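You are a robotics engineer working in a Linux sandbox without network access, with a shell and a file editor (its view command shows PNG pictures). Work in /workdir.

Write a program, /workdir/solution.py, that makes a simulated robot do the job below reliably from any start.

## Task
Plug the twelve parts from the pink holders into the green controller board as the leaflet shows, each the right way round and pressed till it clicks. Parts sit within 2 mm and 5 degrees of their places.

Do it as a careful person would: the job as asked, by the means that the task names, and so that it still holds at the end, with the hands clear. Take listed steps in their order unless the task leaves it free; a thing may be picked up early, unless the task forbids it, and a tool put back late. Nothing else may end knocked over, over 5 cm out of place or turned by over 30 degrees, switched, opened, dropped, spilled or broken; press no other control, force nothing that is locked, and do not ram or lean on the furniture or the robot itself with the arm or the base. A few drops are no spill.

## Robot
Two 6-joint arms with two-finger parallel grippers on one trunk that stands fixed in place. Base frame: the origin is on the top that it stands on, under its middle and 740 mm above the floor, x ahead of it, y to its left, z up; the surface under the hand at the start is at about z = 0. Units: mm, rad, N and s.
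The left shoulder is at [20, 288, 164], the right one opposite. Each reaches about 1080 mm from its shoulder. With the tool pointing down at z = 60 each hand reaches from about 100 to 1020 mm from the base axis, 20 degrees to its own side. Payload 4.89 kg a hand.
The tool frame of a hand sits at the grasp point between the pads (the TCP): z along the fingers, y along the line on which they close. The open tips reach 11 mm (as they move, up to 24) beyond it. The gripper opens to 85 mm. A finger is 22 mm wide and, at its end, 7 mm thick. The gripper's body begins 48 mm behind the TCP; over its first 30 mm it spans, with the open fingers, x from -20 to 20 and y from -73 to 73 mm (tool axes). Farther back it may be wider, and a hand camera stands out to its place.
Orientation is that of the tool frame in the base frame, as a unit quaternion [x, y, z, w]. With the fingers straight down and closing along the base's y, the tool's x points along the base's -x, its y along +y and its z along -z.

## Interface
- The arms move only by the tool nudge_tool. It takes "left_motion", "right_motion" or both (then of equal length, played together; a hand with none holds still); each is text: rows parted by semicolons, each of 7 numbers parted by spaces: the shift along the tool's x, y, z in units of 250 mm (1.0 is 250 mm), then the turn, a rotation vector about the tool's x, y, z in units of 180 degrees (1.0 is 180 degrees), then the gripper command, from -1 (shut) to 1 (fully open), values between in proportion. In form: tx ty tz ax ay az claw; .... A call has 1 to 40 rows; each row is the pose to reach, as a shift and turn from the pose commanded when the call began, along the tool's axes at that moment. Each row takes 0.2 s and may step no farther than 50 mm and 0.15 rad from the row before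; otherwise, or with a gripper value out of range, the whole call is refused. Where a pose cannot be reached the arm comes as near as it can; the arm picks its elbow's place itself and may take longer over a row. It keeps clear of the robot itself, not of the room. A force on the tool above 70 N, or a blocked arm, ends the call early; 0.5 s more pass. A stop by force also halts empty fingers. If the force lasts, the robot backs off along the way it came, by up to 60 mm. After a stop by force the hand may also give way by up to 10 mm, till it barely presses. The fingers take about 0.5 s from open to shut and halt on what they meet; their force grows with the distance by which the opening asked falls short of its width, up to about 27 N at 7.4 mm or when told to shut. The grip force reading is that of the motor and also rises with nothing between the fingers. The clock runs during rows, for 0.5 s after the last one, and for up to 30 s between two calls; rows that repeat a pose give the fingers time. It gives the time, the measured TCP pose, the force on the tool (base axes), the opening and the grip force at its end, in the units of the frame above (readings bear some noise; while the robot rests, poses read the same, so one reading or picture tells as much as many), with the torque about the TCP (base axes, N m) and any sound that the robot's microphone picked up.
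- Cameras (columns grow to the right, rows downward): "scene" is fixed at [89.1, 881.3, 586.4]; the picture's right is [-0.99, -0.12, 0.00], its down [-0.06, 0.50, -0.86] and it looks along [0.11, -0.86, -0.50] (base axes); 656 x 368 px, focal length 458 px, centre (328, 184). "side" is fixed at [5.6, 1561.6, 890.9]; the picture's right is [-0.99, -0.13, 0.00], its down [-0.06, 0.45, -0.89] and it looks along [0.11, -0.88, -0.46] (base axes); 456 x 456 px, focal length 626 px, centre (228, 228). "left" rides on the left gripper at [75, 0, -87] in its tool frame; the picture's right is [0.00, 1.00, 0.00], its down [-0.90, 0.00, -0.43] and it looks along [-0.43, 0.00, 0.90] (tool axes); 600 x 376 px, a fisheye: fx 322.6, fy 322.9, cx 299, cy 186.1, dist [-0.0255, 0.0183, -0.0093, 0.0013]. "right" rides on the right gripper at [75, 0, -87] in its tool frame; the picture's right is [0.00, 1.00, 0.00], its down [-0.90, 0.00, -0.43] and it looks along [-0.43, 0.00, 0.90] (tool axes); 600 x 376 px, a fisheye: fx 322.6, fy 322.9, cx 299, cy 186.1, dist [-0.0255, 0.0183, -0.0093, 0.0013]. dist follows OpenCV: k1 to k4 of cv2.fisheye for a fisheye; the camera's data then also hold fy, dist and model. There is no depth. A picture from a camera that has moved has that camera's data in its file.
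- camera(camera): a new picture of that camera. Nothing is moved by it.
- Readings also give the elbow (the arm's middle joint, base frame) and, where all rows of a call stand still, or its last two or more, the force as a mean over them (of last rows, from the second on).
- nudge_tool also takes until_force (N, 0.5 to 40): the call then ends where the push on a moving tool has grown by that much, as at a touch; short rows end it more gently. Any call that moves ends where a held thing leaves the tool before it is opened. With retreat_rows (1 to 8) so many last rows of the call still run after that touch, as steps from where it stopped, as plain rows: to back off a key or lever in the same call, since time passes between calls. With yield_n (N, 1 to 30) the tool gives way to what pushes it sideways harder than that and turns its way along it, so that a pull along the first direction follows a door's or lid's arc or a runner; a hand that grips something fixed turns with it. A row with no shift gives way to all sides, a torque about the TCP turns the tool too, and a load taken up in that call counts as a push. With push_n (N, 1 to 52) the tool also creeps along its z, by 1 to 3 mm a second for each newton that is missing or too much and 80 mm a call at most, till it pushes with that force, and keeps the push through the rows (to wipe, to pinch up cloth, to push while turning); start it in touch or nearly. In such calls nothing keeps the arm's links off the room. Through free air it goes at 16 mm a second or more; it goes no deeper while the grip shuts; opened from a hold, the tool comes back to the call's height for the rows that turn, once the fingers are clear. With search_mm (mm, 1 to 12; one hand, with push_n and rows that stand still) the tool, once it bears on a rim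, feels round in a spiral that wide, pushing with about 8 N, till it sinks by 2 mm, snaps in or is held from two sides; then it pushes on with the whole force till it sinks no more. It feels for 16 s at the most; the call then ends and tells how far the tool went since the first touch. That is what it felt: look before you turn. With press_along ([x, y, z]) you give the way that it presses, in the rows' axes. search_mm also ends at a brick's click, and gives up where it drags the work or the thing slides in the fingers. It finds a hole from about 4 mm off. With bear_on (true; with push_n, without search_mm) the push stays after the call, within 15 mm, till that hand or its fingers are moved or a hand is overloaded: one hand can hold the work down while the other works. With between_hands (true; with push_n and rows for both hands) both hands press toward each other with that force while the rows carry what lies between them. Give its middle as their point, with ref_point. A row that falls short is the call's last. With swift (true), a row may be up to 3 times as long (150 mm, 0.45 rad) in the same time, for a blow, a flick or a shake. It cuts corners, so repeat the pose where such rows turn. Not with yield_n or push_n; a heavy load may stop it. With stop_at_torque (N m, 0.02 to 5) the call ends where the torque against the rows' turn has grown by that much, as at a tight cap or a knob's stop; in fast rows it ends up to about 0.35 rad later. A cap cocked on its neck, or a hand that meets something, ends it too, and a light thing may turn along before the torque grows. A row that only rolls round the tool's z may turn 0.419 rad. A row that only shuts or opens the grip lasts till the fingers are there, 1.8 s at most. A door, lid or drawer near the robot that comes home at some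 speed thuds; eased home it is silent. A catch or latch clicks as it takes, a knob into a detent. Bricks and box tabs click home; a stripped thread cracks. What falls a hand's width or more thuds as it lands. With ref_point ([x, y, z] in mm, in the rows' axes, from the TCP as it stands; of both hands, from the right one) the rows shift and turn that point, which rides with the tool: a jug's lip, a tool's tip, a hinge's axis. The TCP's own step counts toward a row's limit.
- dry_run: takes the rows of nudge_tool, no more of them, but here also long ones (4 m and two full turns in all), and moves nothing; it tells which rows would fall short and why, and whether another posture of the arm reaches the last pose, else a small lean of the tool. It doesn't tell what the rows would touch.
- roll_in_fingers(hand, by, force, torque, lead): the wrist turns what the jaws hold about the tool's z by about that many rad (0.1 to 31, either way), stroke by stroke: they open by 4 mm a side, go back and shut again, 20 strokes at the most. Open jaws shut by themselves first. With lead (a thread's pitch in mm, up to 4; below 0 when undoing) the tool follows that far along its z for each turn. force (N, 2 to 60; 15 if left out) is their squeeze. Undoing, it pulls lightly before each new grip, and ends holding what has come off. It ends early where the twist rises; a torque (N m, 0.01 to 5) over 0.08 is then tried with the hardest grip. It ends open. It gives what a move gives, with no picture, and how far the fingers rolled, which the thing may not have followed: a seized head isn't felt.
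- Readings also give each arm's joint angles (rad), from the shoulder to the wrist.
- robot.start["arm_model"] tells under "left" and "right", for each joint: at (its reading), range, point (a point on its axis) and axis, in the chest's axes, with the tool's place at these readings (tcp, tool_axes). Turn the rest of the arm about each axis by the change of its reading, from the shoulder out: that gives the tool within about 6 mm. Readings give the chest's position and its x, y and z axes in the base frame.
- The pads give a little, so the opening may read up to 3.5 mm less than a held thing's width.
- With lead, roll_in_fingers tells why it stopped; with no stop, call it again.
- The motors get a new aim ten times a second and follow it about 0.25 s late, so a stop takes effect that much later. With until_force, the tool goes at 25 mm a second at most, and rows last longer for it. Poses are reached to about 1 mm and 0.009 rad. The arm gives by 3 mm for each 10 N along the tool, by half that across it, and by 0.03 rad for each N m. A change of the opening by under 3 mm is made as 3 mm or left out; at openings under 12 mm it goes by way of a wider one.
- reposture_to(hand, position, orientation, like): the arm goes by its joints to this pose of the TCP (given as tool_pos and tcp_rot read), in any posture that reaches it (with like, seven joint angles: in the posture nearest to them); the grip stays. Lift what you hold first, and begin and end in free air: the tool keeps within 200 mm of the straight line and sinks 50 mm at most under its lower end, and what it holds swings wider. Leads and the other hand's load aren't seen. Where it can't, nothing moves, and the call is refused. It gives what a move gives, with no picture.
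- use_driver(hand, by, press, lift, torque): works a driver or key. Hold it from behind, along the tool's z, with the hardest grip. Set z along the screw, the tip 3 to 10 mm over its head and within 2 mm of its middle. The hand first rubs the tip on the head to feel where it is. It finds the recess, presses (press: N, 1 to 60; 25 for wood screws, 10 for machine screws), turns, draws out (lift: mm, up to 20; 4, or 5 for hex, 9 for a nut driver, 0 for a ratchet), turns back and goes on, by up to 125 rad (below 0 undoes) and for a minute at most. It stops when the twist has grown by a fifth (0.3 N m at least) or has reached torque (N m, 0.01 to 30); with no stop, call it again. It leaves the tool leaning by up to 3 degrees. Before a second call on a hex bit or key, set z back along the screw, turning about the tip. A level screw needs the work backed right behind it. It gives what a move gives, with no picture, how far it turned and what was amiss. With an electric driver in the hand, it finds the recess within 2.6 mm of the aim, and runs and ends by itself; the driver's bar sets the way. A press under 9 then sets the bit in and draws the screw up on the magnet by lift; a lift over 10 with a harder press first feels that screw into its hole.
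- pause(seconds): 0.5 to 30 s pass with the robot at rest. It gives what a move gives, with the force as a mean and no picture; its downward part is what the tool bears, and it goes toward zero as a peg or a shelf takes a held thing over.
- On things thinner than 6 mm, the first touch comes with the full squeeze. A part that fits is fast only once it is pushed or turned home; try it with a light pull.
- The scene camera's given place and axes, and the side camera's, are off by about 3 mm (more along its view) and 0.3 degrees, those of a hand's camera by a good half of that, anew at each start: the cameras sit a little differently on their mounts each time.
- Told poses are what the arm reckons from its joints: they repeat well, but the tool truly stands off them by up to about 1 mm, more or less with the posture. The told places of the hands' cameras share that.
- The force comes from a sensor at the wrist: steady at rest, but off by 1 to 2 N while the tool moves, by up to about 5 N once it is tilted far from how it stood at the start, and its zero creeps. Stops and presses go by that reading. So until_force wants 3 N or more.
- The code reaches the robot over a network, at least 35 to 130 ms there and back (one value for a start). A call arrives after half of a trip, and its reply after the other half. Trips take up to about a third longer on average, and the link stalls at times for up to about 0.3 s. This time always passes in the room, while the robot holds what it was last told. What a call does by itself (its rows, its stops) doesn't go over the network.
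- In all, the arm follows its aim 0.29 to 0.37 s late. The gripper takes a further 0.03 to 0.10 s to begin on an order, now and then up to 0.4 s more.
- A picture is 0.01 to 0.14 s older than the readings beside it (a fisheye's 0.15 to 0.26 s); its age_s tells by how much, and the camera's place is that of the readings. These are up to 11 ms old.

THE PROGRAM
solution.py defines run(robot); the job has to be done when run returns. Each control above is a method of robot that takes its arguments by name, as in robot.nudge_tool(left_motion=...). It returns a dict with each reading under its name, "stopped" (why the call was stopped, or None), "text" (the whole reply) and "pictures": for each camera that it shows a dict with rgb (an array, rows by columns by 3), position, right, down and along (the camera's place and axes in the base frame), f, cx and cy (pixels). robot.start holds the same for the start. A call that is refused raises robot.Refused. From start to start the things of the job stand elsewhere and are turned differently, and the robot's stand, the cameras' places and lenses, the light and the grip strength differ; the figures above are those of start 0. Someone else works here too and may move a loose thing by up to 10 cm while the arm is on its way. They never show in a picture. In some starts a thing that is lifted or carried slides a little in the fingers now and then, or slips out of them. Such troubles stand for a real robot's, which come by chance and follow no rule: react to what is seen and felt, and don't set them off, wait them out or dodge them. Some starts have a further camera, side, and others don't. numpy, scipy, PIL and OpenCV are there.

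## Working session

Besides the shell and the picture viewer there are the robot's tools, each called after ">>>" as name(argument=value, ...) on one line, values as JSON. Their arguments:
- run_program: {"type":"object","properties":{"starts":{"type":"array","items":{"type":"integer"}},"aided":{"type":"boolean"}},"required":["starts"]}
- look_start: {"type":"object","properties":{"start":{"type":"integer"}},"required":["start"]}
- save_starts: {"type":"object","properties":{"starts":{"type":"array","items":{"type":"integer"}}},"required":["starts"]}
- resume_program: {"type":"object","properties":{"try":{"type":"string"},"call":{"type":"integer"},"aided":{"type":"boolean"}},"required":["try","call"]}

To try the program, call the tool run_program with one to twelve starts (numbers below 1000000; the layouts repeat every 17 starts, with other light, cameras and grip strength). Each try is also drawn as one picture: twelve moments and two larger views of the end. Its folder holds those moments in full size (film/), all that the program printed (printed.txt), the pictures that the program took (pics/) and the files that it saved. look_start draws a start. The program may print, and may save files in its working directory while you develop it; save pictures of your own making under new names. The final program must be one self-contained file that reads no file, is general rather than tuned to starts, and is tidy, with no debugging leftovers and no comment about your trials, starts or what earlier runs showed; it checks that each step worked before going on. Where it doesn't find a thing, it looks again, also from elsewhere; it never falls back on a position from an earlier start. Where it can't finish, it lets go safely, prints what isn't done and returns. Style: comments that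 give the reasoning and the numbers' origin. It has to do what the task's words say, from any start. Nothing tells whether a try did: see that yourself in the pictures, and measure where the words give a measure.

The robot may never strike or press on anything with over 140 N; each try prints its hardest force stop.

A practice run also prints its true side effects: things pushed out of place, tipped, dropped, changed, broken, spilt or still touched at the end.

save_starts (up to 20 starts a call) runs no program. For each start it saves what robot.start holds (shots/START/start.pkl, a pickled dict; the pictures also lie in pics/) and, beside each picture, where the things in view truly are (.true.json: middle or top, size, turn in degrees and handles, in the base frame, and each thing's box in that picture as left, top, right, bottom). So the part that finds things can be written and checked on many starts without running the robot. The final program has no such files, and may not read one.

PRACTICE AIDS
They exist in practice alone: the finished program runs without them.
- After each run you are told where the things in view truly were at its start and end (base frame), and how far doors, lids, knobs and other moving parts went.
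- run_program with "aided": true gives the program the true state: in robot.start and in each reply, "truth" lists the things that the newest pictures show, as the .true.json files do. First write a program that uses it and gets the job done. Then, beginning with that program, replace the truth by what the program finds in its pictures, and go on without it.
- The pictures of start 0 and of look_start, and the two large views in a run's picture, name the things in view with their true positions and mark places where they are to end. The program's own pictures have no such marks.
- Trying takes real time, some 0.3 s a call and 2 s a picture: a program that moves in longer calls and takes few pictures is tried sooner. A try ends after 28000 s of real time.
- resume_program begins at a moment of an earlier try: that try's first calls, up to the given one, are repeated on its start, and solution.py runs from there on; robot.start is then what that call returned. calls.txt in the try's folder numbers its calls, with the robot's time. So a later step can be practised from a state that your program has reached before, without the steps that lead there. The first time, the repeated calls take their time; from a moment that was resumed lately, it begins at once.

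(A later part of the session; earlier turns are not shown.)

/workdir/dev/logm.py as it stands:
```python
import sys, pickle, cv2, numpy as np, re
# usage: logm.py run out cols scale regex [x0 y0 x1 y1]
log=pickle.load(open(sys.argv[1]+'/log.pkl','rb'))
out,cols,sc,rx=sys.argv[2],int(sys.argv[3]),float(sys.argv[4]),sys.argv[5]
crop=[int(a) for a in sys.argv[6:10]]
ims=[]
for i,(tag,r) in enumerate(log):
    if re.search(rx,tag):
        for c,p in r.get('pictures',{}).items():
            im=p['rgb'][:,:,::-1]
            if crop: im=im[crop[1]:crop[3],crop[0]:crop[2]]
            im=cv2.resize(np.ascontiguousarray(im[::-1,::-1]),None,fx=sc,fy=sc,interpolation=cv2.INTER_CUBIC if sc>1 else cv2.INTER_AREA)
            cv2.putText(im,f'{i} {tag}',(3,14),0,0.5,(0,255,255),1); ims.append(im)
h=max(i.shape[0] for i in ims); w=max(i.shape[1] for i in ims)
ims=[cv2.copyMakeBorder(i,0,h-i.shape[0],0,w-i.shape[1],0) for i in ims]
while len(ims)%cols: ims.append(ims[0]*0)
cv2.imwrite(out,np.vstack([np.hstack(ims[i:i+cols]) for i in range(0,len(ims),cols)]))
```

>>> run_program(starts=[10], aided=true)

```text
start 10: the program crashed; ended at 63 s after 41 calls; force stops 0; side effects: none; picture: runs/013_start10/film.png
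truly, at the start (base frame, mm): radio card middle [368.0, 169.0, 10.0], turned 75.0 degrees; processor module middle [98.0, 96.0, 8.0], turned 150.0 degrees; display module middle [435.0, -242.0, 10.0], turned -58.0 degrees; buzzer middle [185.0, -119.0, 10.0], turned -91.0 degrees; motor driver middle [230.0, 183.0, 22.0], turned -43.0 degrees; tilt sensor middle [163.0, 20.0, 8.0], turned -149.0 degrees; speed knob middle [145.0, -264.0, 9.0], turned -175.0 degrees; motor driver middle [200.0, -276.0, 12.0], turned -166.0 degrees; terminal block middle [164.0, -52.0, 11.0], turned 13.0 degrees; fuse middle [383.0, 307.0, 13.0], turned 173.0 degrees; relay middle [433.0, -148.0, 14.0], turned 36.0 degrees; terminal block middle [195.0, 41.0, 8.0], turned -101.0 degrees; controller leaflet middle [532.0, 118.0, 133.0], turned -96.0 degrees; module holder middle [295.0, -240.0, 8.0], turned -90.0 degrees; module holder middle [288.0, 264.0, 8.0], turned -95.0 degrees; roller middle [378.0, 480.0, 22.0], turned 0.0 degrees
truly, at the end (base frame, mm): radio card middle [368.0, 169.0, 10.0], turned 75.0 degrees; processor module middle [98.0, 96.0, 8.0], turned 150.0 degrees; display module middle [435.0, -242.0, 10.0], turned -58.0 degrees; buzzer middle [185.0, -119.0, 10.0], turned -91.0 degrees; motor driver middle [230.0, 183.0, 22.0], turned -43.0 degrees; tilt sensor middle [163.0, 20.0, 8.0], turned -149.0 degrees; speed knob middle [145.0, -264.0, 9.0], turned -175.0 degrees; motor driver middle [200.0, -276.0, 12.0], turned -166.0 degrees; terminal block middle [164.0, -52.0, 11.0], turned 13.0 degrees; fuse middle [383.0, 307.0, 13.0], turned 173.0 degrees; relay middle [433.0, -148.0, 14.0], turned 36.0 degrees; terminal block middle [195.0, 41.0, 8.0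], turned -101.0 degrees; roller middle [378.0, 540.0, 22.0], turned 0.0 degrees; roller middle [378.0, 480.0, 22.0], turned 0.0 degrees; roller middle [332.0, 480.0, 22.0], turned 0.0 degrees; roller middle [378.0, 600.0, 22.0], turned 0.0 degrees
8.2 real 2.8
tilt_side1 left real 1.5 ['stopped', 'text', 'taken', 'truth', 'pictures']
move right aim [310.   0. 294.] at [310.8, -2.1, 294.4] F [0.3, 0.0, 0.1] gap 22.1 stopped None pics [] t 30.2 real 2.2
tilt_side2 left real 1.9 ['stopped', 'text', 'taken', 'truth', 'pictures']
move right aim [310.   0. 294.] at [310.1, 0.5, 294.2] F [-0.9, -0.3, 0.6] gap 22.1 stopped None pics [] t 32.2 real 3.0
move right aim [310.   0. 294.] at [310.2, 0.4, 293.6] F [0.1, -0.9, 0.4] gap 22.1 stopped None pics [] t 35.4 real 4.4
move right aim [310.   0. 294.] at [310.4, -0.1, 293.8] F [0.0, -0.7, 0.4] gap 22.1 stopped None pics [] t 38.5 real 4.2
tilt_side5 left real 1.5 ['stopped', 'text', 'taken', 'truth', 'pictures']
move right aim [310.   -16.97 286.97] at [309.0, -17.2, 287.3] F [-1.9, 0.4, 2.0] gap 22.1 stopped None pics [] t 40.6 real 2.1
tilt_side6 left real 1.8 ['stopped', 'text', 'taken', 'truth', 'pictures']
move right aim [310.   -22.83 277.42] at [310.6, -22.9, 277.6] F [-0.7, 0.3, 1.8] gap 22.1 stopped None pics [] t 42.3 real 1.6
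tilt_side7 left real 1.5 ['stopped', 'text', 'taken', 'truth', 'pictures']
move right aim [310.   -16.97 286.97] at [310.0, -16.8, 286.4] F [-1.1, 0.0, 1.0] gap 22.1 stopped None pics [] t 43.9 real 1.4
tilt_side8 left real 1.4 ['stopped', 'text', 'taken', 'truth', 'pictures']
move right aim [ 310. -100.  330.] at [310.5, -100.3, 330.2] F [0.0, 0.7, -0.2] gap 22.1 stopped None pics [] t 47.3 real 3.6
move left aim [330 250 350] at [329.7, 249.3, 351.0] F [-0.3, 0.0, -1.0] gap 85.3 stopped None pics [] t 49.9 real 4.3
move left aim [380 520 380] at [380.1, 520.1, 378.9] F [0.3, 0.1, -0.3] gap 85.3 stopped None pics [] t 52.2 real 2.4
move right aim [163  20 130] at [162.0, 20.7, 131.3] F [0.0, 0.2, 0.3] gap 22.1 stopped None pics [] t 54.3 real 2.0
move right aim [163  20  33] at [162.9, 20.2, 33.0] F [-0.4, -0.3, 2.7] gap 22.1 stopped None pics [] t 55.8 real 1.7
move right aim [163  20  33] at [163.4, 19.5, 32.0] F [-0.5, 0.2, -0.1] gap 59.5 stopped None pics [] t 57.5 real 1.4
move right aim [163  20 130] at [163.2, 19.9, 130.5] F [0.3, -0.1, 0.6] gap 59.5 stopped None pics [] t 58.8 real 0.8
move right aim [123  20 330] at [123.6, 20.3, 330.3] F [0.1, -0.3, 0.6] gap 59.5 stopped None pics [] t 60.8 real 1.4
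move right aim [ 145 -119  330] at [135.6, -42.0, 326.3] F [-0.2, -0.7, 0.7] gap 59.5 stopped stopped in row 4 (right hand): the arm was blocked; the commanded pose is now the measured one pics [] t 62.9 real 2.0
short
```

```bash
cd /workdir; python3 - <<'EOF'
import pickle
log=pickle.load(open('runs/013_start10/log.pkl','rb'))
print(log[-1][1]['text'])
for t,r in log:
    if 'right_elbow' in r: print(r['right_elbow'],end=' ')
EOF
python3 dev/logm.py runs/013_start10 v/a.png 4 0.8 'tilt'
```

```text
time_s: 62.9
left_tool_pos: [380.2, 520.1, 379.0]
left_tcp_rot: [-0.001, 1.0, 0.0, 0.0]
left_force: [0.0, -0.1, -0.4]
left_wrist_torque: [0.02, 0.0, 0.0]
left_finger_gap: 85.3
left_grasp_force: 0.0
left_joint angles: [-0.714, -0.433, 0.0, 1.82, 1.389, 1.571, -0.712]
left_elbow: [-69.8, 298.0, 550.1]
right_tool_pos: [135.6, -42.0, 326.3]
right_tcp_rot: [0.002, 1.0, -0.001, -0.005]
right_force: [-0.2, -0.7, 0.7]
right_wrist_torque: [0.1, -0.04, -0.01]
right_finger_gap: 59.5
right_grasp_force: 0.2
right_joint angles: [1.012, -0.309, 0.0, 1.88, 1.562, 1.564, 1.016]
right_elbow: [-14.1, -526.0, 569.1]
right joints allow a turn about the tool's z of: [1.92, -4.014]
the right forearm leant on something, up to 55 N
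chest position: [0.1, -0.2, 164.0]
chest axes: [[1.0, 0.0, 0.0], [0.0, 1.0, 0.0], [0.0, 0.0, 1.0]]
hardest press of base, trunk or arm so far: 38 N
stops so far: 1
stopped in row 4 (right hand): the arm was blocked; the commanded pose is now the measured one
[47.1, -414.9, 589.2] [47.1, -414.9, 589.2] [44.0, -415.0, 588.9] [24.0, -478.1, 583.9] [56.9, -412.0, 589.1] [110.8, -332.9, 577.1] [75.0, -379.9, 586.9] [98.0, -342.0, 580.0] [96.9, -342.9, 579.9] [57.0, -412.1, 588.9] [-36.1, -472.8, 575.2] [-35.1, -473.1, 575.1] [-35.1, -473.1, 575.1] [41.1, -427.9, 589.0] [42.1, -428.0, 589.1] [40.9, -428.1, 589.1] [42.1, -427.1, 588.9] [42.1, -427.1, 588.9] [41.1, -428.0, 589.0] [-84.0, -463.8, 562.0] [-61.0, -428.0, 571.1] [-82.0, -464.0, 562.0] [-36.0, -473.0, 574.9] [-36.0, -473.0, 574.9] [-36.0, -473.0, 574.9] [57.2, -411.9, 588.9] [97.0, -342.9, 580.1] [97.0, -342.9, 580.1] [55.9, -412.8, 589.0] [23.9, -477.0, 584.1] [-14.1, -526.0, 569.1] 
```

View /workdir/runs/013_start10/film.png

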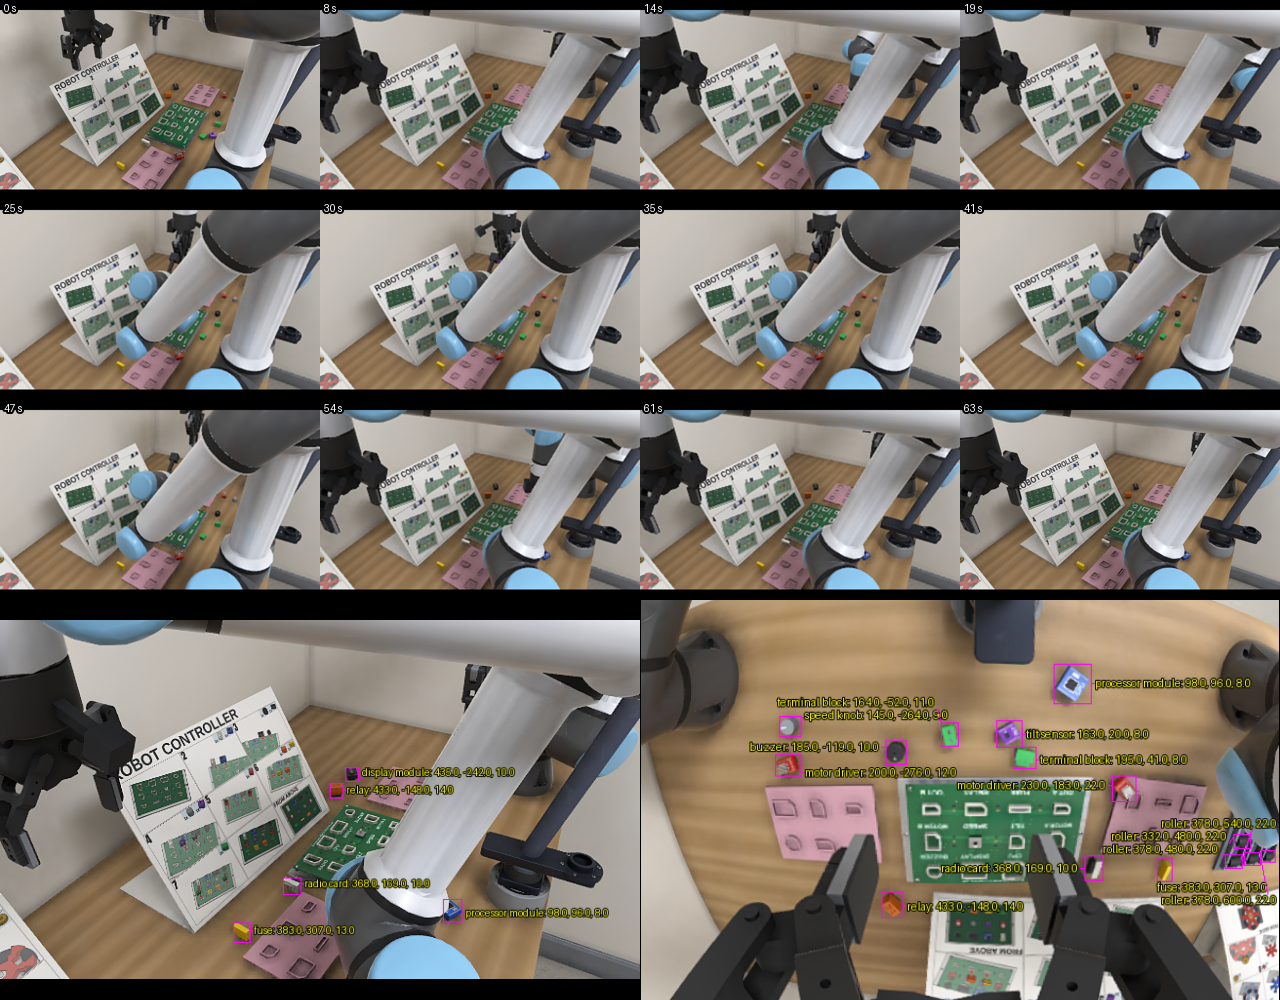

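```bash
cd /workdir; cat > dev/x_cam.py <<'EOF'
import cv2, numpy as np
def cam_R(p): return np.array([p['right'], p['down'], p['along']], float).T
def project(p, X, R=None, t=None):
    R = cam_R(p) if R is None else R; t = np.asarray(p['position']) if t is None else t
    c = (np.asarray(X, float) - t) @ R
    if 'dist' in p:
        r = np.hypot(c[..., 0], c[..., 1]) + 1e-9; th = np.arctan2(r, c[..., 2]); k = p['dist']; t2 = th*th
        d = th*(1 + t2*(k[0] + t2*(k[1] + t2*(k[2] + t2*k[3]))))/r
        return np.stack([p['f']*c[..., 0]*d + p['cx'], p['fy']*c[..., 1]*d + p['cy']], -1)
    z = np.where(c[..., 2] > 1, c[..., 2], 1e-3)
    return np.stack([p['f']*c[..., 0]/z + p['cx'], p['f']*c[..., 1]/z + p['cy']], -1)
def ortho(p, x0, x1, y0, y1, res, z=0, R=None, t=None):
    # picture up = +x, picture right = -y
    xs = np.arange(x1, x0, -res); ys = np.arange(y1, y0, -res)
    G = np.stack(np.broadcast_arrays(xs[:, None], ys[None], z), -1)
    uv = project(p, G, R, t).astype(np.float32)
    return cv2.remap(p['rgb'], uv[..., 0], uv[..., 1], cv2.INTER_CUBIC)
EOF
python3 - <<'EOF'
exec(open('dev/x_cam.py').read())
import pickle
ims=[]
for s in range(17):
    d=pickle.load(open(f'shots/{s}/start.pkl','rb'))
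    o=ortho(d['pictures']['right'],300,900,-1300,-100,2.5)[:,:,::-1].copy()
    for x in range(300,901,100): cv2.line(o,(0,int((900-x)/2.5)),(480,int((900-x)/2.5)),(255,255,0),1); cv2.putText(o,str(x),(0,int((900-x)/2.5)),0,0.35,(0,255,255))
    for y in range(-1300,-99,100): cv2.line(o,(int((-100-y)/2.5),0),(int((-100-y)/2.5),240),(255,255,0),1); cv2.putText(o,str(-y),(int((-100-y)/2.5),238),0,0.35,(0,255,255))
    cv2.putText(o,str(s),(40,25),0,0.8,(0,0,255),2); ims.append(o)
ims+= [ims[0]*0]*3
cv2.imwrite('v/a.png',np.vstack([np.hstack(ims[i:i+4]) for i in range(0,20,4)]))
EOF
```

```text
(no output)
```

View /workdir/v/a.png

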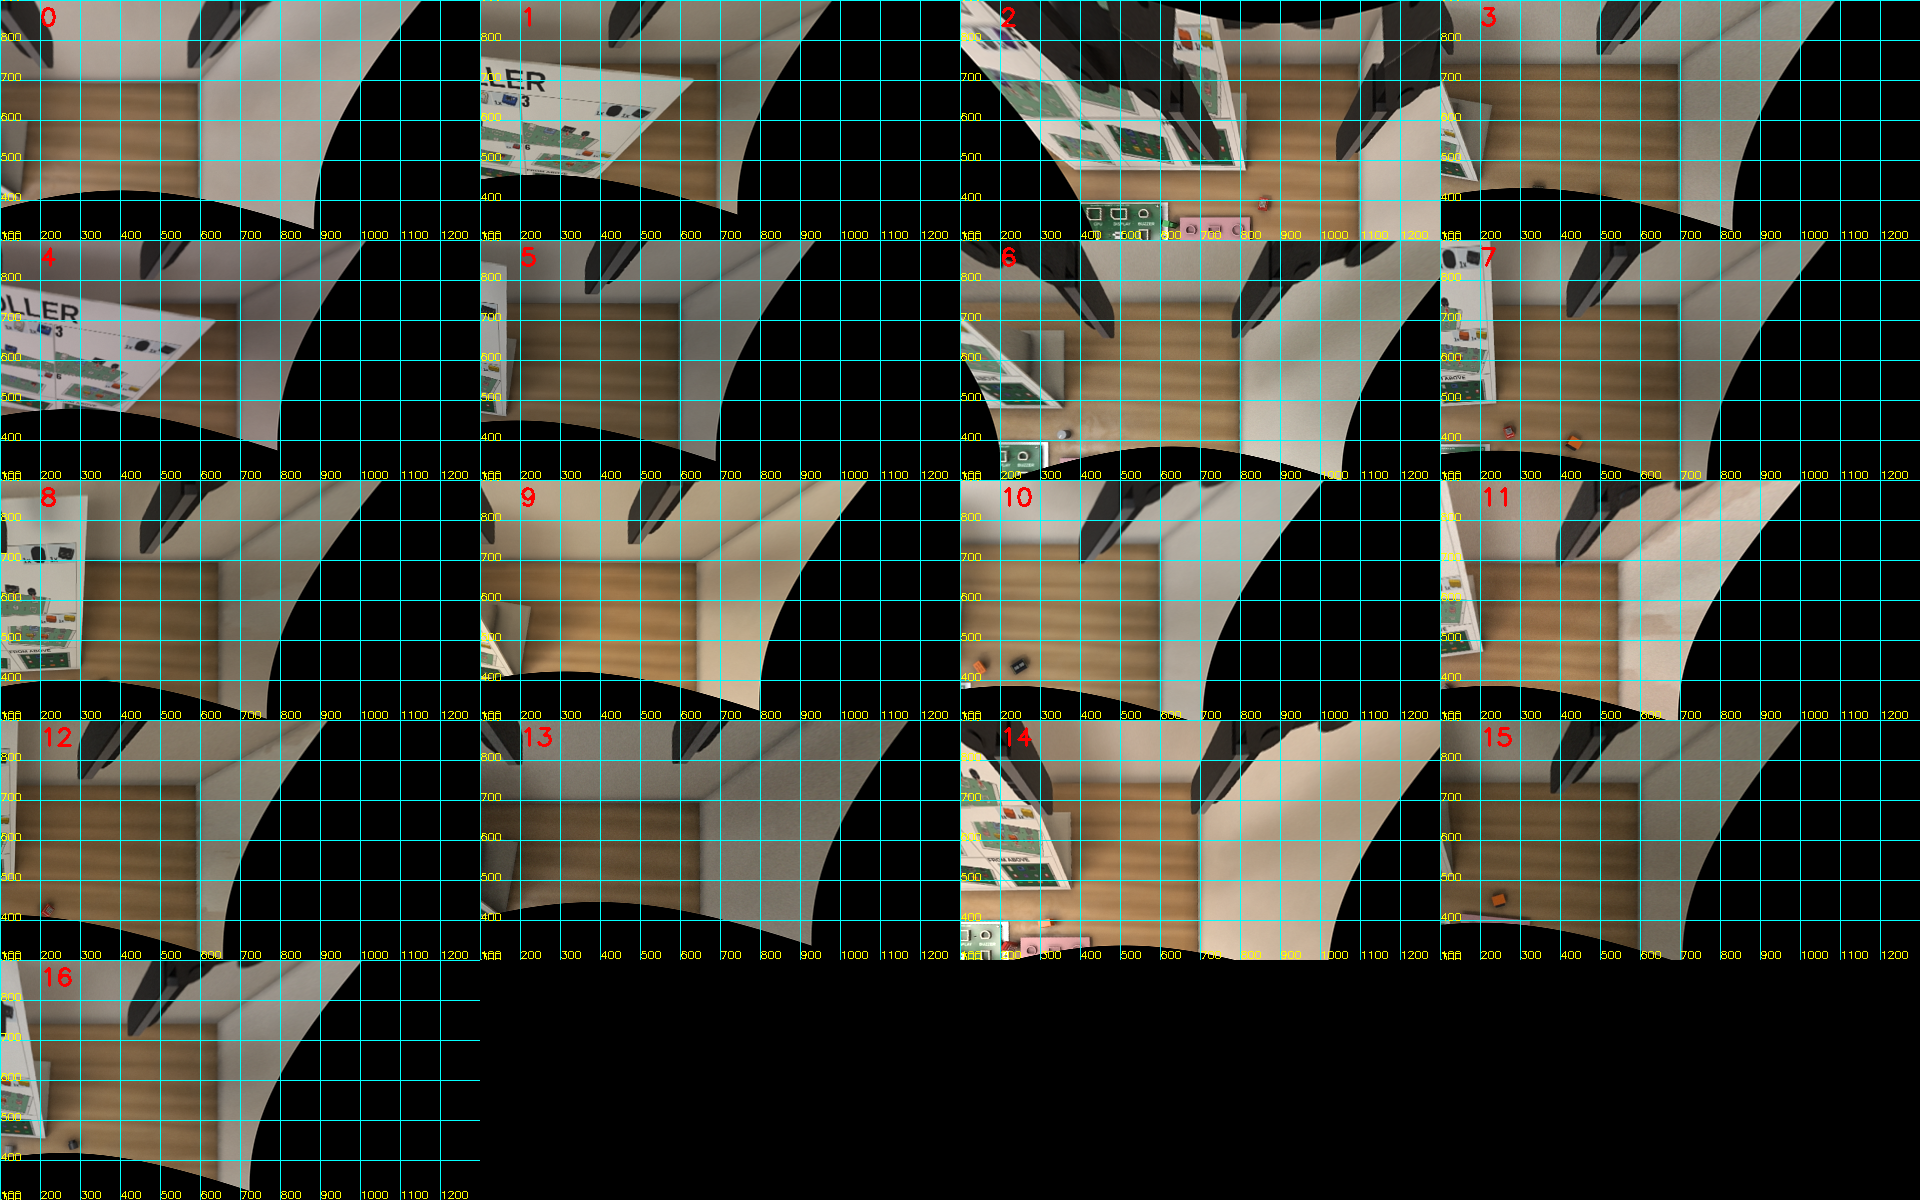

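```bash
cd /workdir; cat > dev/t_board.py <<'EOF'
exec(open('dev/x_base.py').read()); exec(open('dev/x_cam.py').read())
from scipy.optimize import least_squares
log=pickle.load(open('runs/009_start4/log.pkl','rb'))
P=[r['pictures']['left'] for t,r in log if t.startswith('board')]
# match SIFT on orthos, then bundle-adjust mount error + points
sift=cv2.SIFT_create(3000, contrastThreshold=0.02)
F=[]
for p in P:
    o=ortho(p,190,400,-230,50,0.3,z=6); g=cv2.cvtColor(o,cv2.COLOR_RGB2GRAY)
    k,d=sift.detectAndCompute(g,None); xy=np.array([q.pt for q in k]); X=np.c_[400-xy[:,1]*0.3,50-xy[:,0]*0.3,np.full(len(xy),6.)]
    F.append((X,d,project(p,X)))
def rays(p,uv):
    K=np.array([[p['f'],0,p['cx']],[0,p['fy'],p['cy']],[0,0,1]])
    n=cv2.fisheye.undistortPoints(uv[None].astype(float),K,np.array(p['dist']))[0]
    v=np.c_[n,np.ones(len(n))]; return v/np.linalg.norm(v,axis=1,keepdims=True)
M=[]
for i in range(len(P)):
  for j in range(i):
    m=cv2.BFMatcher().knnMatch(F[i][1],F[j][1],k=2)
    m=[(a.queryIdx,a.trainIdx) for a,b in m if a.distance<0.7*b.distance and np.linalg.norm(F[i][0][a.queryIdx]-F[j][0][a.trainIdx])<8]
    if len(m)>5:
        m=np.array(m); M.append((i,j,rays(P[i],F[i][2][m[:,0]]),rays(P[j],F[j][2][m[:,1]])))
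print(len(M),sum(len(m[2]) for m in M))
def poses(x):
    out=[]
    for n,p in enumerate(P):
        R=cam_R(p); e=x[7+6*n:13+6*n]
        out.append((R@Rot.from_rotvec(x[3:6]/200+e[3:]/200).as_matrix(), p['position']+R@(x[:3]+e[:3])))
    return out
def res(x):
    C=poses(x); r=[]
    for i,j,a,b in M:
        A=a@C[i][0].T; B=b@C[j][0].T
        A=C[i][1]+A*((x[6]-C[i][1][2])/A[:,2])[:,None]; B=C[j][1]+B*((x[6]-C[j][1][2])/B[:,2])[:,None]
        r.append((A-B)[:,:2].ravel()/0.15)
    return np.concatenate(r+[x[:3]/3,x[3:6]/1,x[7:]/0.15])
x=np.zeros(7+6*len(P)); x[6]=6
s=least_squares(res,x,loss='cauchy'); x=s.x
print(x[:3],np.degrees(x[3:6]/200),x[6]); print(x[7:].reshape(-1,6)); print(np.median(abs(res(x)))*0.15)
C=poses(x); pickle.dump((P,C),open('v/board_views.pkl','wb'))
import sys
def mos(z,res=0.2,idx=range(7)):
    acc=0;W=0
    for n in idx:
        p=P[n]; o=ortho(p,195,395,-225,45,res,z,*C[n]).astype(np.float32)
        q=dict(p); m=np.ones((376,600,3),np.uint8)*255; m[220:,:220]=0; m[220:,380:]=0; m[340:]=0; q['rgb']=m
        w=ortho(q,195,395,-225,45,res,z,*C[n]).astype(np.float32)/255
        xs=np.arange(395,195,-res); ys=np.arange(45,-225,-res); d2=(xs[:,None]-C[n][1][0])**2+(ys[None]-C[n][1][1])**2+C[n][1][2]**2
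        w=w*((1e4/d2)**4)[...,None]; acc=acc+o*w; W=W+w
    return (acc/(W+1e-9)).astype(np.uint8)
for z in (9,10,11,12,13,14,15):
    o=mos(z,0.4); g=cv2.cvtColor(o,cv2.COLOR_RGB2GRAY).astype(float); print(z,(cv2.Laplacian(cv2.GaussianBlur(g,(0,0),1),cv2.CV_64F)[50:130,200:430]**2).mean())
cv2.imwrite('v/a.png',mos(13,0.16)[:,:,::-1])
EOF
python3 dev/t_board.py
```

```text
58 6341
[  0.53 -45.89 117.88] [-0.  0.  0.] 51.70608501731345
[[  0.05   0.33  53.76  -0.     0.     0.  ]
 [  0.01  -0.06  53.85   0.     0.     0.  ]
 [ -0.06   0.01  54.28  -0.    -0.    -0.  ]
 [-55.5  -18.99 -22.68   0.     0.     0.  ]
 [-55.96  67.26   0.56   0.     0.     0.  ]
 [ 54.98  67.81  -0.08  -0.     0.     0.  ]
 [ 54.8  -18.96 -23.38   0.     0.     0.  ]
 [-45.34  -2.79 -51.21   0.     0.     0.  ]
 [-45.12  86.37  12.71  -0.    -0.     0.  ]
 [ 44.49  86.13  12.32  -0.     0.    -0.  ]
 [ 43.8   -3.8  -52.39   0.     0.    -0.  ]
 [ 24.95  60.61   0.02  -0.    -0.    -0.  ]]
2.8121804703573616e-05
9 27.533095768205232
10 25.902264365859324
11 24.680723232454206
12 22.989925978263095
13 21.923811588241463
14 20.097513593419755
15 18.40326313518217
```

View /workdir/v/a.png

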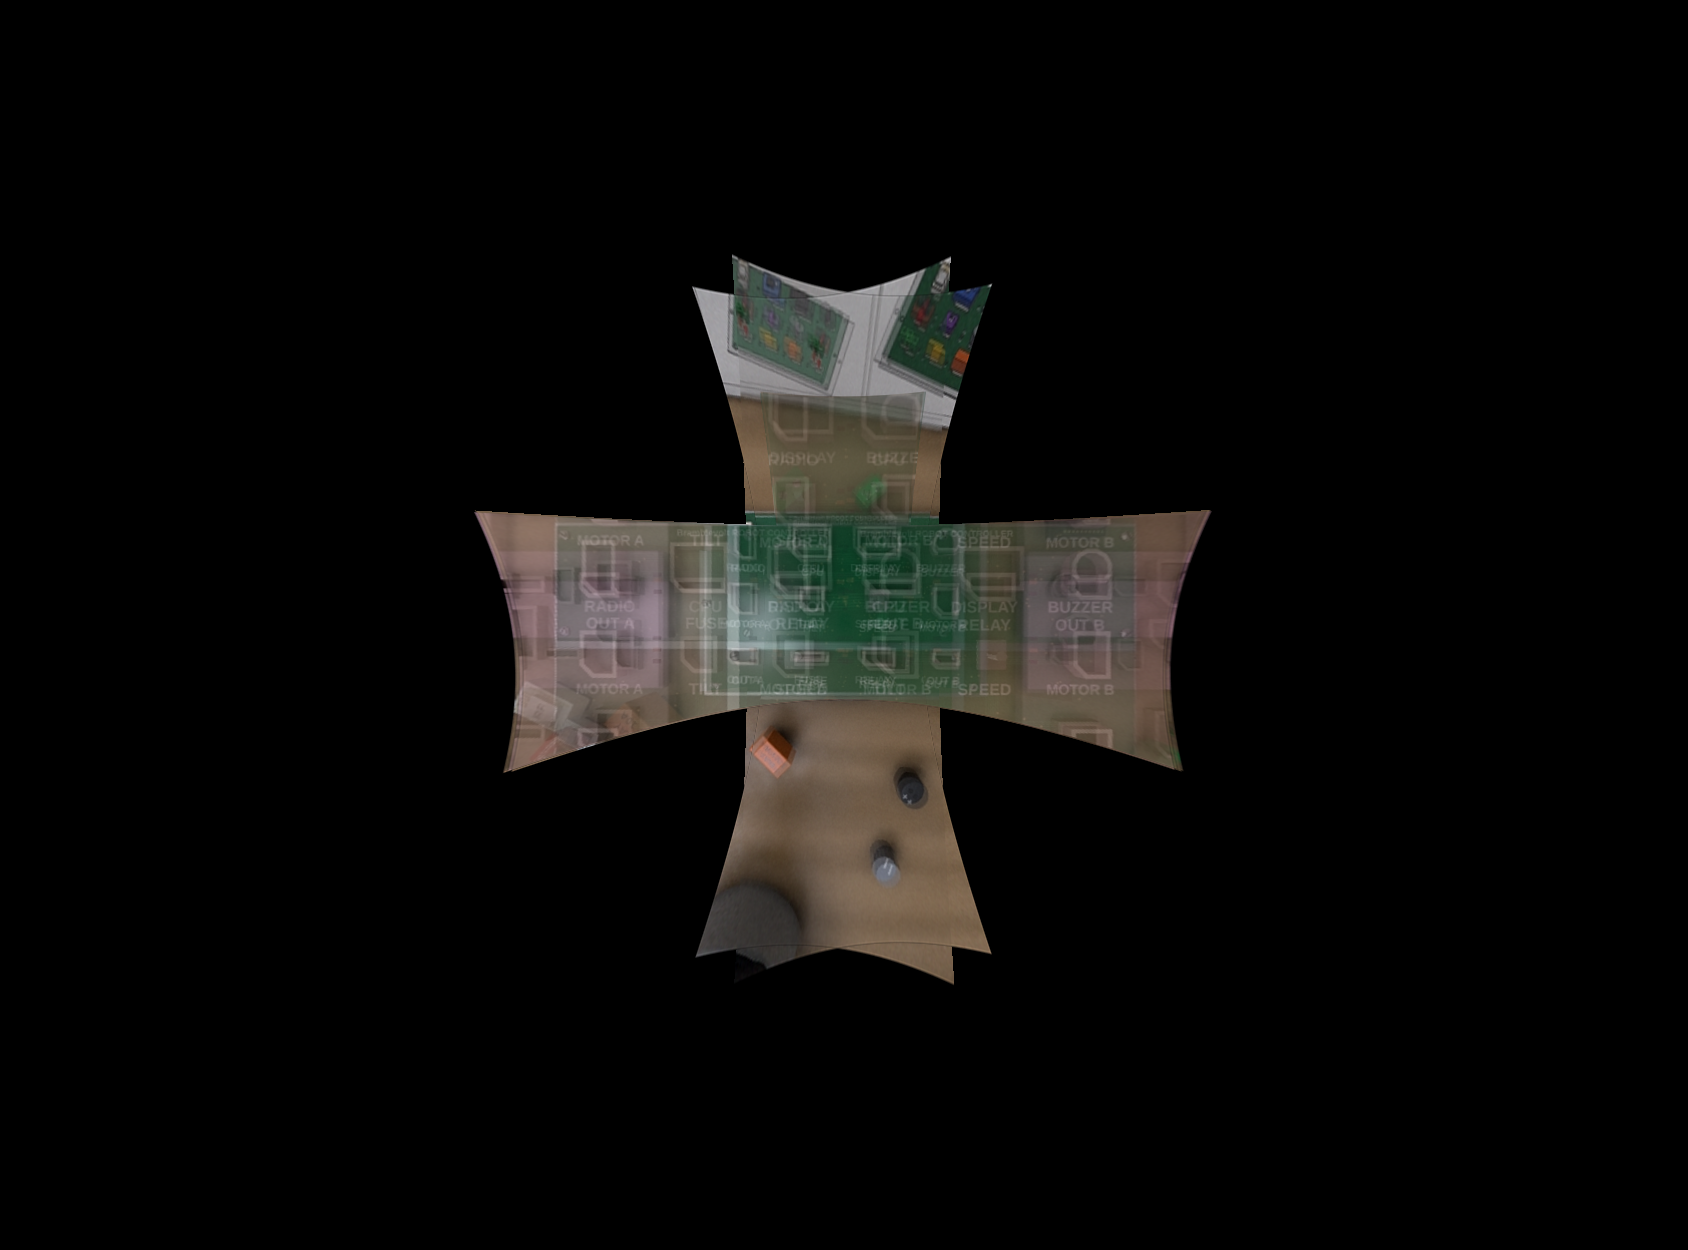

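```bash
cd /workdir; ls; ls dev runs v | head -120; cat dev/x_base.py dev/x_kin.py dev/x_cam.py dev/mont.py dev/logm.py
```

```text
dev
pics
runs
shots
solution.py
start0
v
dev:
logm.py
mont.py
t_board.py
t_kin.py
x_base.py
x_cam.py
x_kin.py

runs:
002_start1
003_start0
004_start0
006_start17
007_start4
008_start4
009_start4
010_start4
011_start4
012_start4
013_start10

v:
a.png
b.png
board_views.pkl
import numpy as np, time, pickle, os
from scipy.spatial.transform import Rotation as Rot
np.set_printoptions(precision=2, suppress=True, linewidth=200)
R0 = np.array([[-1.,0,0],[0,1,0],[0,0,-1]])
def Rz(a): return Rot.from_euler('z', a, degrees=True).as_matrix()
def Ry(a): return Rot.from_euler('y', a, degrees=True).as_matrix()
def Rx(a): return Rot.from_euler('x', a, degrees=True).as_matrix()
def down(yaw=0, pitch=0): return Rz(yaw) @ Ry(pitch) @ R0
class X:
    def __init__(s, robot):
        s.r = robot; s.last = robot.start; s.log = []
        s.grip = {'left': 1., 'right': 1.}
    def pose(s, h):
        return np.array(s.last[h+'_tool_pos'], float), Rot.from_quat(s.last[h+'_tcp_rot']).as_matrix()
    def rec(s, tag, r):
        s.last = r
        s.log.append((tag, {k: v for k, v in r.items()}))
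        return r
    def move(s, h, p, R=None, grip=None, step=40., hold=0, tag='move', **kw):
        p0, Ra = s.pose(h)
        if R is None: R = Ra
        if grip is not None: s.grip[h] = grip
        d = Ra.T @ (np.array(p, float) - p0); rv = Rot.from_matrix(Ra.T @ R).as_rotvec()
        n = max(1, int(np.ceil(max(np.linalg.norm(d)/step, np.linalg.norm(rv)/0.14))))
        rows = [list(d*i/n/250) + list(rv*i/n/np.pi) + [s.grip[h]] for i in list(range(1, n+1)) + [n]*hold]
        t = time.time()
        r = s.r.nudge_tool(**{h+'_motion': ';'.join(' '.join('%.6f' % v for v in row) for row in rows)}, **kw)
        s.rec(tag, r)
        print(tag, h, 'aim', np.array(p), 'at', r[h+'_tool_pos'], 'F', r[h+'_force'], 'gap', r[h+'_finger_gap'], 'stopped', r['stopped'], 'pics', list(r['pictures']), 't', r['time_s'], 'real %.1f' % (time.time()-t))
        return r
    def cam(s, c, tag='cam'):
        t = time.time()
        r = s.r.camera(camera=c)
        s.log.append((tag, {k: v for k, v in r.items()}))
        print(tag, c, 'real %.1f' % (time.time()-t), list(r))
        return r
    def save(s, name='log.pkl'):
        pickle.dump(s.log, open(name, 'wb'))
CAM_P = np.array([75., 0, -87])
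CAM_R = np.array([[0,1,0],[-0.903,0,-0.43],[-0.43,0,0.903]]).T   # columns right, down, along in tool axes
def look_pose(target, dist, yaw, pitch, off):
    """tool pose such that target is seen `off` degrees above (toward tool +x) the optical axis"""
    R = down(yaw, pitch)
    ray = R @ CAM_R @ np.array([0, -np.sin(np.radians(off)), np.cos(np.radians(off))])
    return np.array(target) - dist*ray - R @ CAM_P, R
SIDE = {'left': 1, 'right': -1}
LIM = np.array([[-2.967, 2.967], [-1.658, 1.955], [0.035, 2.862], [-1.152, 4.765], [-2.967, 2.967], [-3.054, 3.054]])
def fk(h, q):
    s = SIDE[h]; phi = -s*q[0]
    u = np.array([np.cos(phi), np.sin(phi), 0]); v = np.array([-u[1], u[0], 0]); k = np.array([0, 0, 1.])
    B = np.array([60, 420*s, 164.])
    E = B + 425*(u*np.sin(q[1]) + k*np.cos(q[1]))
    W1 = E + 392*(u*np.sin(q[1]+q[2]) + k*np.cos(q[1]+q[2]))
    th = q[1]+q[2]-q[3]
    R = Rz(np.degrees(phi)) @ Rot.from_euler('YXZ', [th, s*(q[4]-np.pi/2), s*q[5]]).as_matrix() @ R0
    W = W1 - s*134*v + 100*(u*np.cos(th) - k*np.sin(th))
    return W + 242*R[:, 2], R
def ik(h, p, R, flip=False):
    s = SIDE[h]
    W = p - 242*R[:, 2] - np.array([60, 420*s, 164.])
    r = np.hypot(W[0], W[1])
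    if r < 134: return None
    phi = np.arctan2(W[1], W[0]) + s*np.arcsin(134/r)
    th, a, b = Rot.from_matrix(Rz(-np.degrees(phi)) @ R @ R0).as_euler('YXZ')
    if flip: th, a, b = th+np.pi, np.pi-a, b+np.pi
    wrap = lambda x, c=0: (x-c+np.pi) % (2*np.pi) - np.pi + c
    x = np.sqrt(r*r-134**2) - 100*np.cos(th); z = W[2] + 100*np.sin(th)
    c = (x*x+z*z-425**2-392**2)/(2*425*392)
    if abs(c) > 1: return None
    q4 = np.arccos(c); q2 = np.arctan2(x, z) - np.arctan2(392*np.sin(q4), 425+392*c)
    return np.array([-s*phi, q2, q4, wrap(q2+q4-th, 1.8), wrap(s*a+np.pi/2), wrap(s*b)])
def jmove(x, h, p, R, tag='move', grip=None, hold=0):
    if grip is not None: x.grip[h] = grip
    p0, Ra = x.pose(h); q0 = ik(h, p0, Ra); q1 = ik(h, np.array(p, float), R)
    assert q1 is not None and (q1 > LIM[:, 0]).all() and (q1 < LIM[:, 1]).all(), q1
    for n in range(1, 41):
        P = [fk(h, q0+(q1-q0)*i/n) for i in range(n+1)]
        if all(np.linalg.norm(a[0]-b[0]) < 45 and Rot.from_matrix(a[1].T@b[1]).magnitude() < 0.14 for a, b in zip(P, P[1:])): break
    rows = [list(Ra.T@(a-p0)/250) + list(Rot.from_matrix(Ra.T@b).as_rotvec()/np.pi) + [x.grip[h]] for a, b in P[1:]+P[-1:]*hold]
    r = x.r.nudge_tool(**{h+'_motion': ';'.join(' '.join('%.6f' % v for v in row) for row in rows)})
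    x.rec(tag, r)
    print(tag, h, 'aim', np.array(p), 'at', r[h+'_tool_pos'], 'stopped', r['stopped'], 't', r['time_s'])
    return r
import cv2, numpy as np
def cam_R(p): return np.array([p['right'], p['down'], p['along']], float).T
def project(p, X, R=None, t=None):
    R = cam_R(p) if R is None else R; t = np.asarray(p['position']) if t is None else t
    c = (np.asarray(X, float) - t) @ R
    if 'dist' in p:
        r = np.hypot(c[..., 0], c[..., 1]) + 1e-9; th = np.arctan2(r, c[..., 2]); k = p['dist']; t2 = th*th
        d = th*(1 + t2*(k[0] + t2*(k[1] + t2*(k[2] + t2*k[3]))))/r
        return np.stack([p['f']*c[..., 0]*d + p['cx'], p['fy']*c[..., 1]*d + p['cy']], -1)
    z = np.where(c[..., 2] > 1, c[..., 2], 1e-3)
    return np.stack([p['f']*c[..., 0]/z + p['cx'], p['f']*c[..., 1]/z + p['cy']], -1)
def ortho(p, x0, x1, y0, y1, res, z=0, R=None, t=None):
    # picture up = +x, picture right = -y
    xs = np.arange(x1, x0, -res); ys = np.arange(y1, y0, -res)
    G = np.stack(np.broadcast_arrays(xs[:, None], ys[None], z), -1)
    uv = project(p, G, R, t).astype(np.float32)
    return cv2.remap(p['rgb'], uv[..., 0], uv[..., 1], cv2.INTER_CUBIC)
import sys, cv2, numpy as np
# usage: mont.py out cols scale rot files...
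out, cols, sc, rot = sys.argv[1], int(sys.argv[2]), float(sys.argv[3]), int(sys.argv[4])
ims=[]
for f in sys.argv[5:]:
    im=cv2.imread(f)
    if rot: im=im[::-1,::-1]
    im=cv2.resize(im,None,fx=sc,fy=sc,interpolation=cv2.INTER_CUBIC if sc>1 else cv2.INTER_AREA)
    cv2.putText(im,f.split('/')[-1][:-4],(3,14),0,0.5,(0,255,255),1)
    ims.append(im)
h=max(i.shape[0] for i in ims); w=max(i.shape[1] for i in ims)
ims=[cv2.copyMakeBorder(i,0,h-i.shape[0],0,w-i.shape[1],0) for i in ims]
while len(ims)%cols: ims.append(ims[0]*0)
cv2.imwrite(out,np.vstack([np.hstack(ims[i:i+cols]) for i in range(0,len(ims),cols)]))
import sys, pickle, cv2, numpy as np, re
# usage: logm.py run out cols scale regex [x0 y0 x1 y1]
log=pickle.load(open(sys.argv[1]+'/log.pkl','rb'))
out,cols,sc,rx=sys.argv[2],int(sys.argv[3]),float(sys.argv[4]),sys.argv[5]
crop=[int(a) for a in sys.argv[6:10]]
ims=[]
for i,(tag,r) in enumerate(log):
    if re.search(rx,tag):
        for c,p in r.get('pictures',{}).items():
            im=p['rgb'][:,:,::-1]
            if crop: im=im[crop[1]:crop[3],crop[0]:crop[2]]
            im=cv2.resize(np.ascontiguousarray(im[::-1,::-1]),None,fx=sc,fy=sc,interpolation=cv2.INTER_CUBIC if sc>1 else cv2.INTER_AREA)
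            cv2.putText(im,f'{i} {tag}',(3,14),0,0.5,(0,255,255),1); ims.append(im)
h=max(i.shape[0] for i in ims); w=max(i.shape[1] for i in ims)
ims=[cv2.copyMakeBorder(i,0,h-i.shape[0],0,w-i.shape[1],0) for i in ims]
while len(ims)%cols: ims.append(ims[0]*0)
cv2.imwrite(out,np.vstack([np.hstack(ims[i:i+cols]) for i in range(0,len(ims),cols)]))
```

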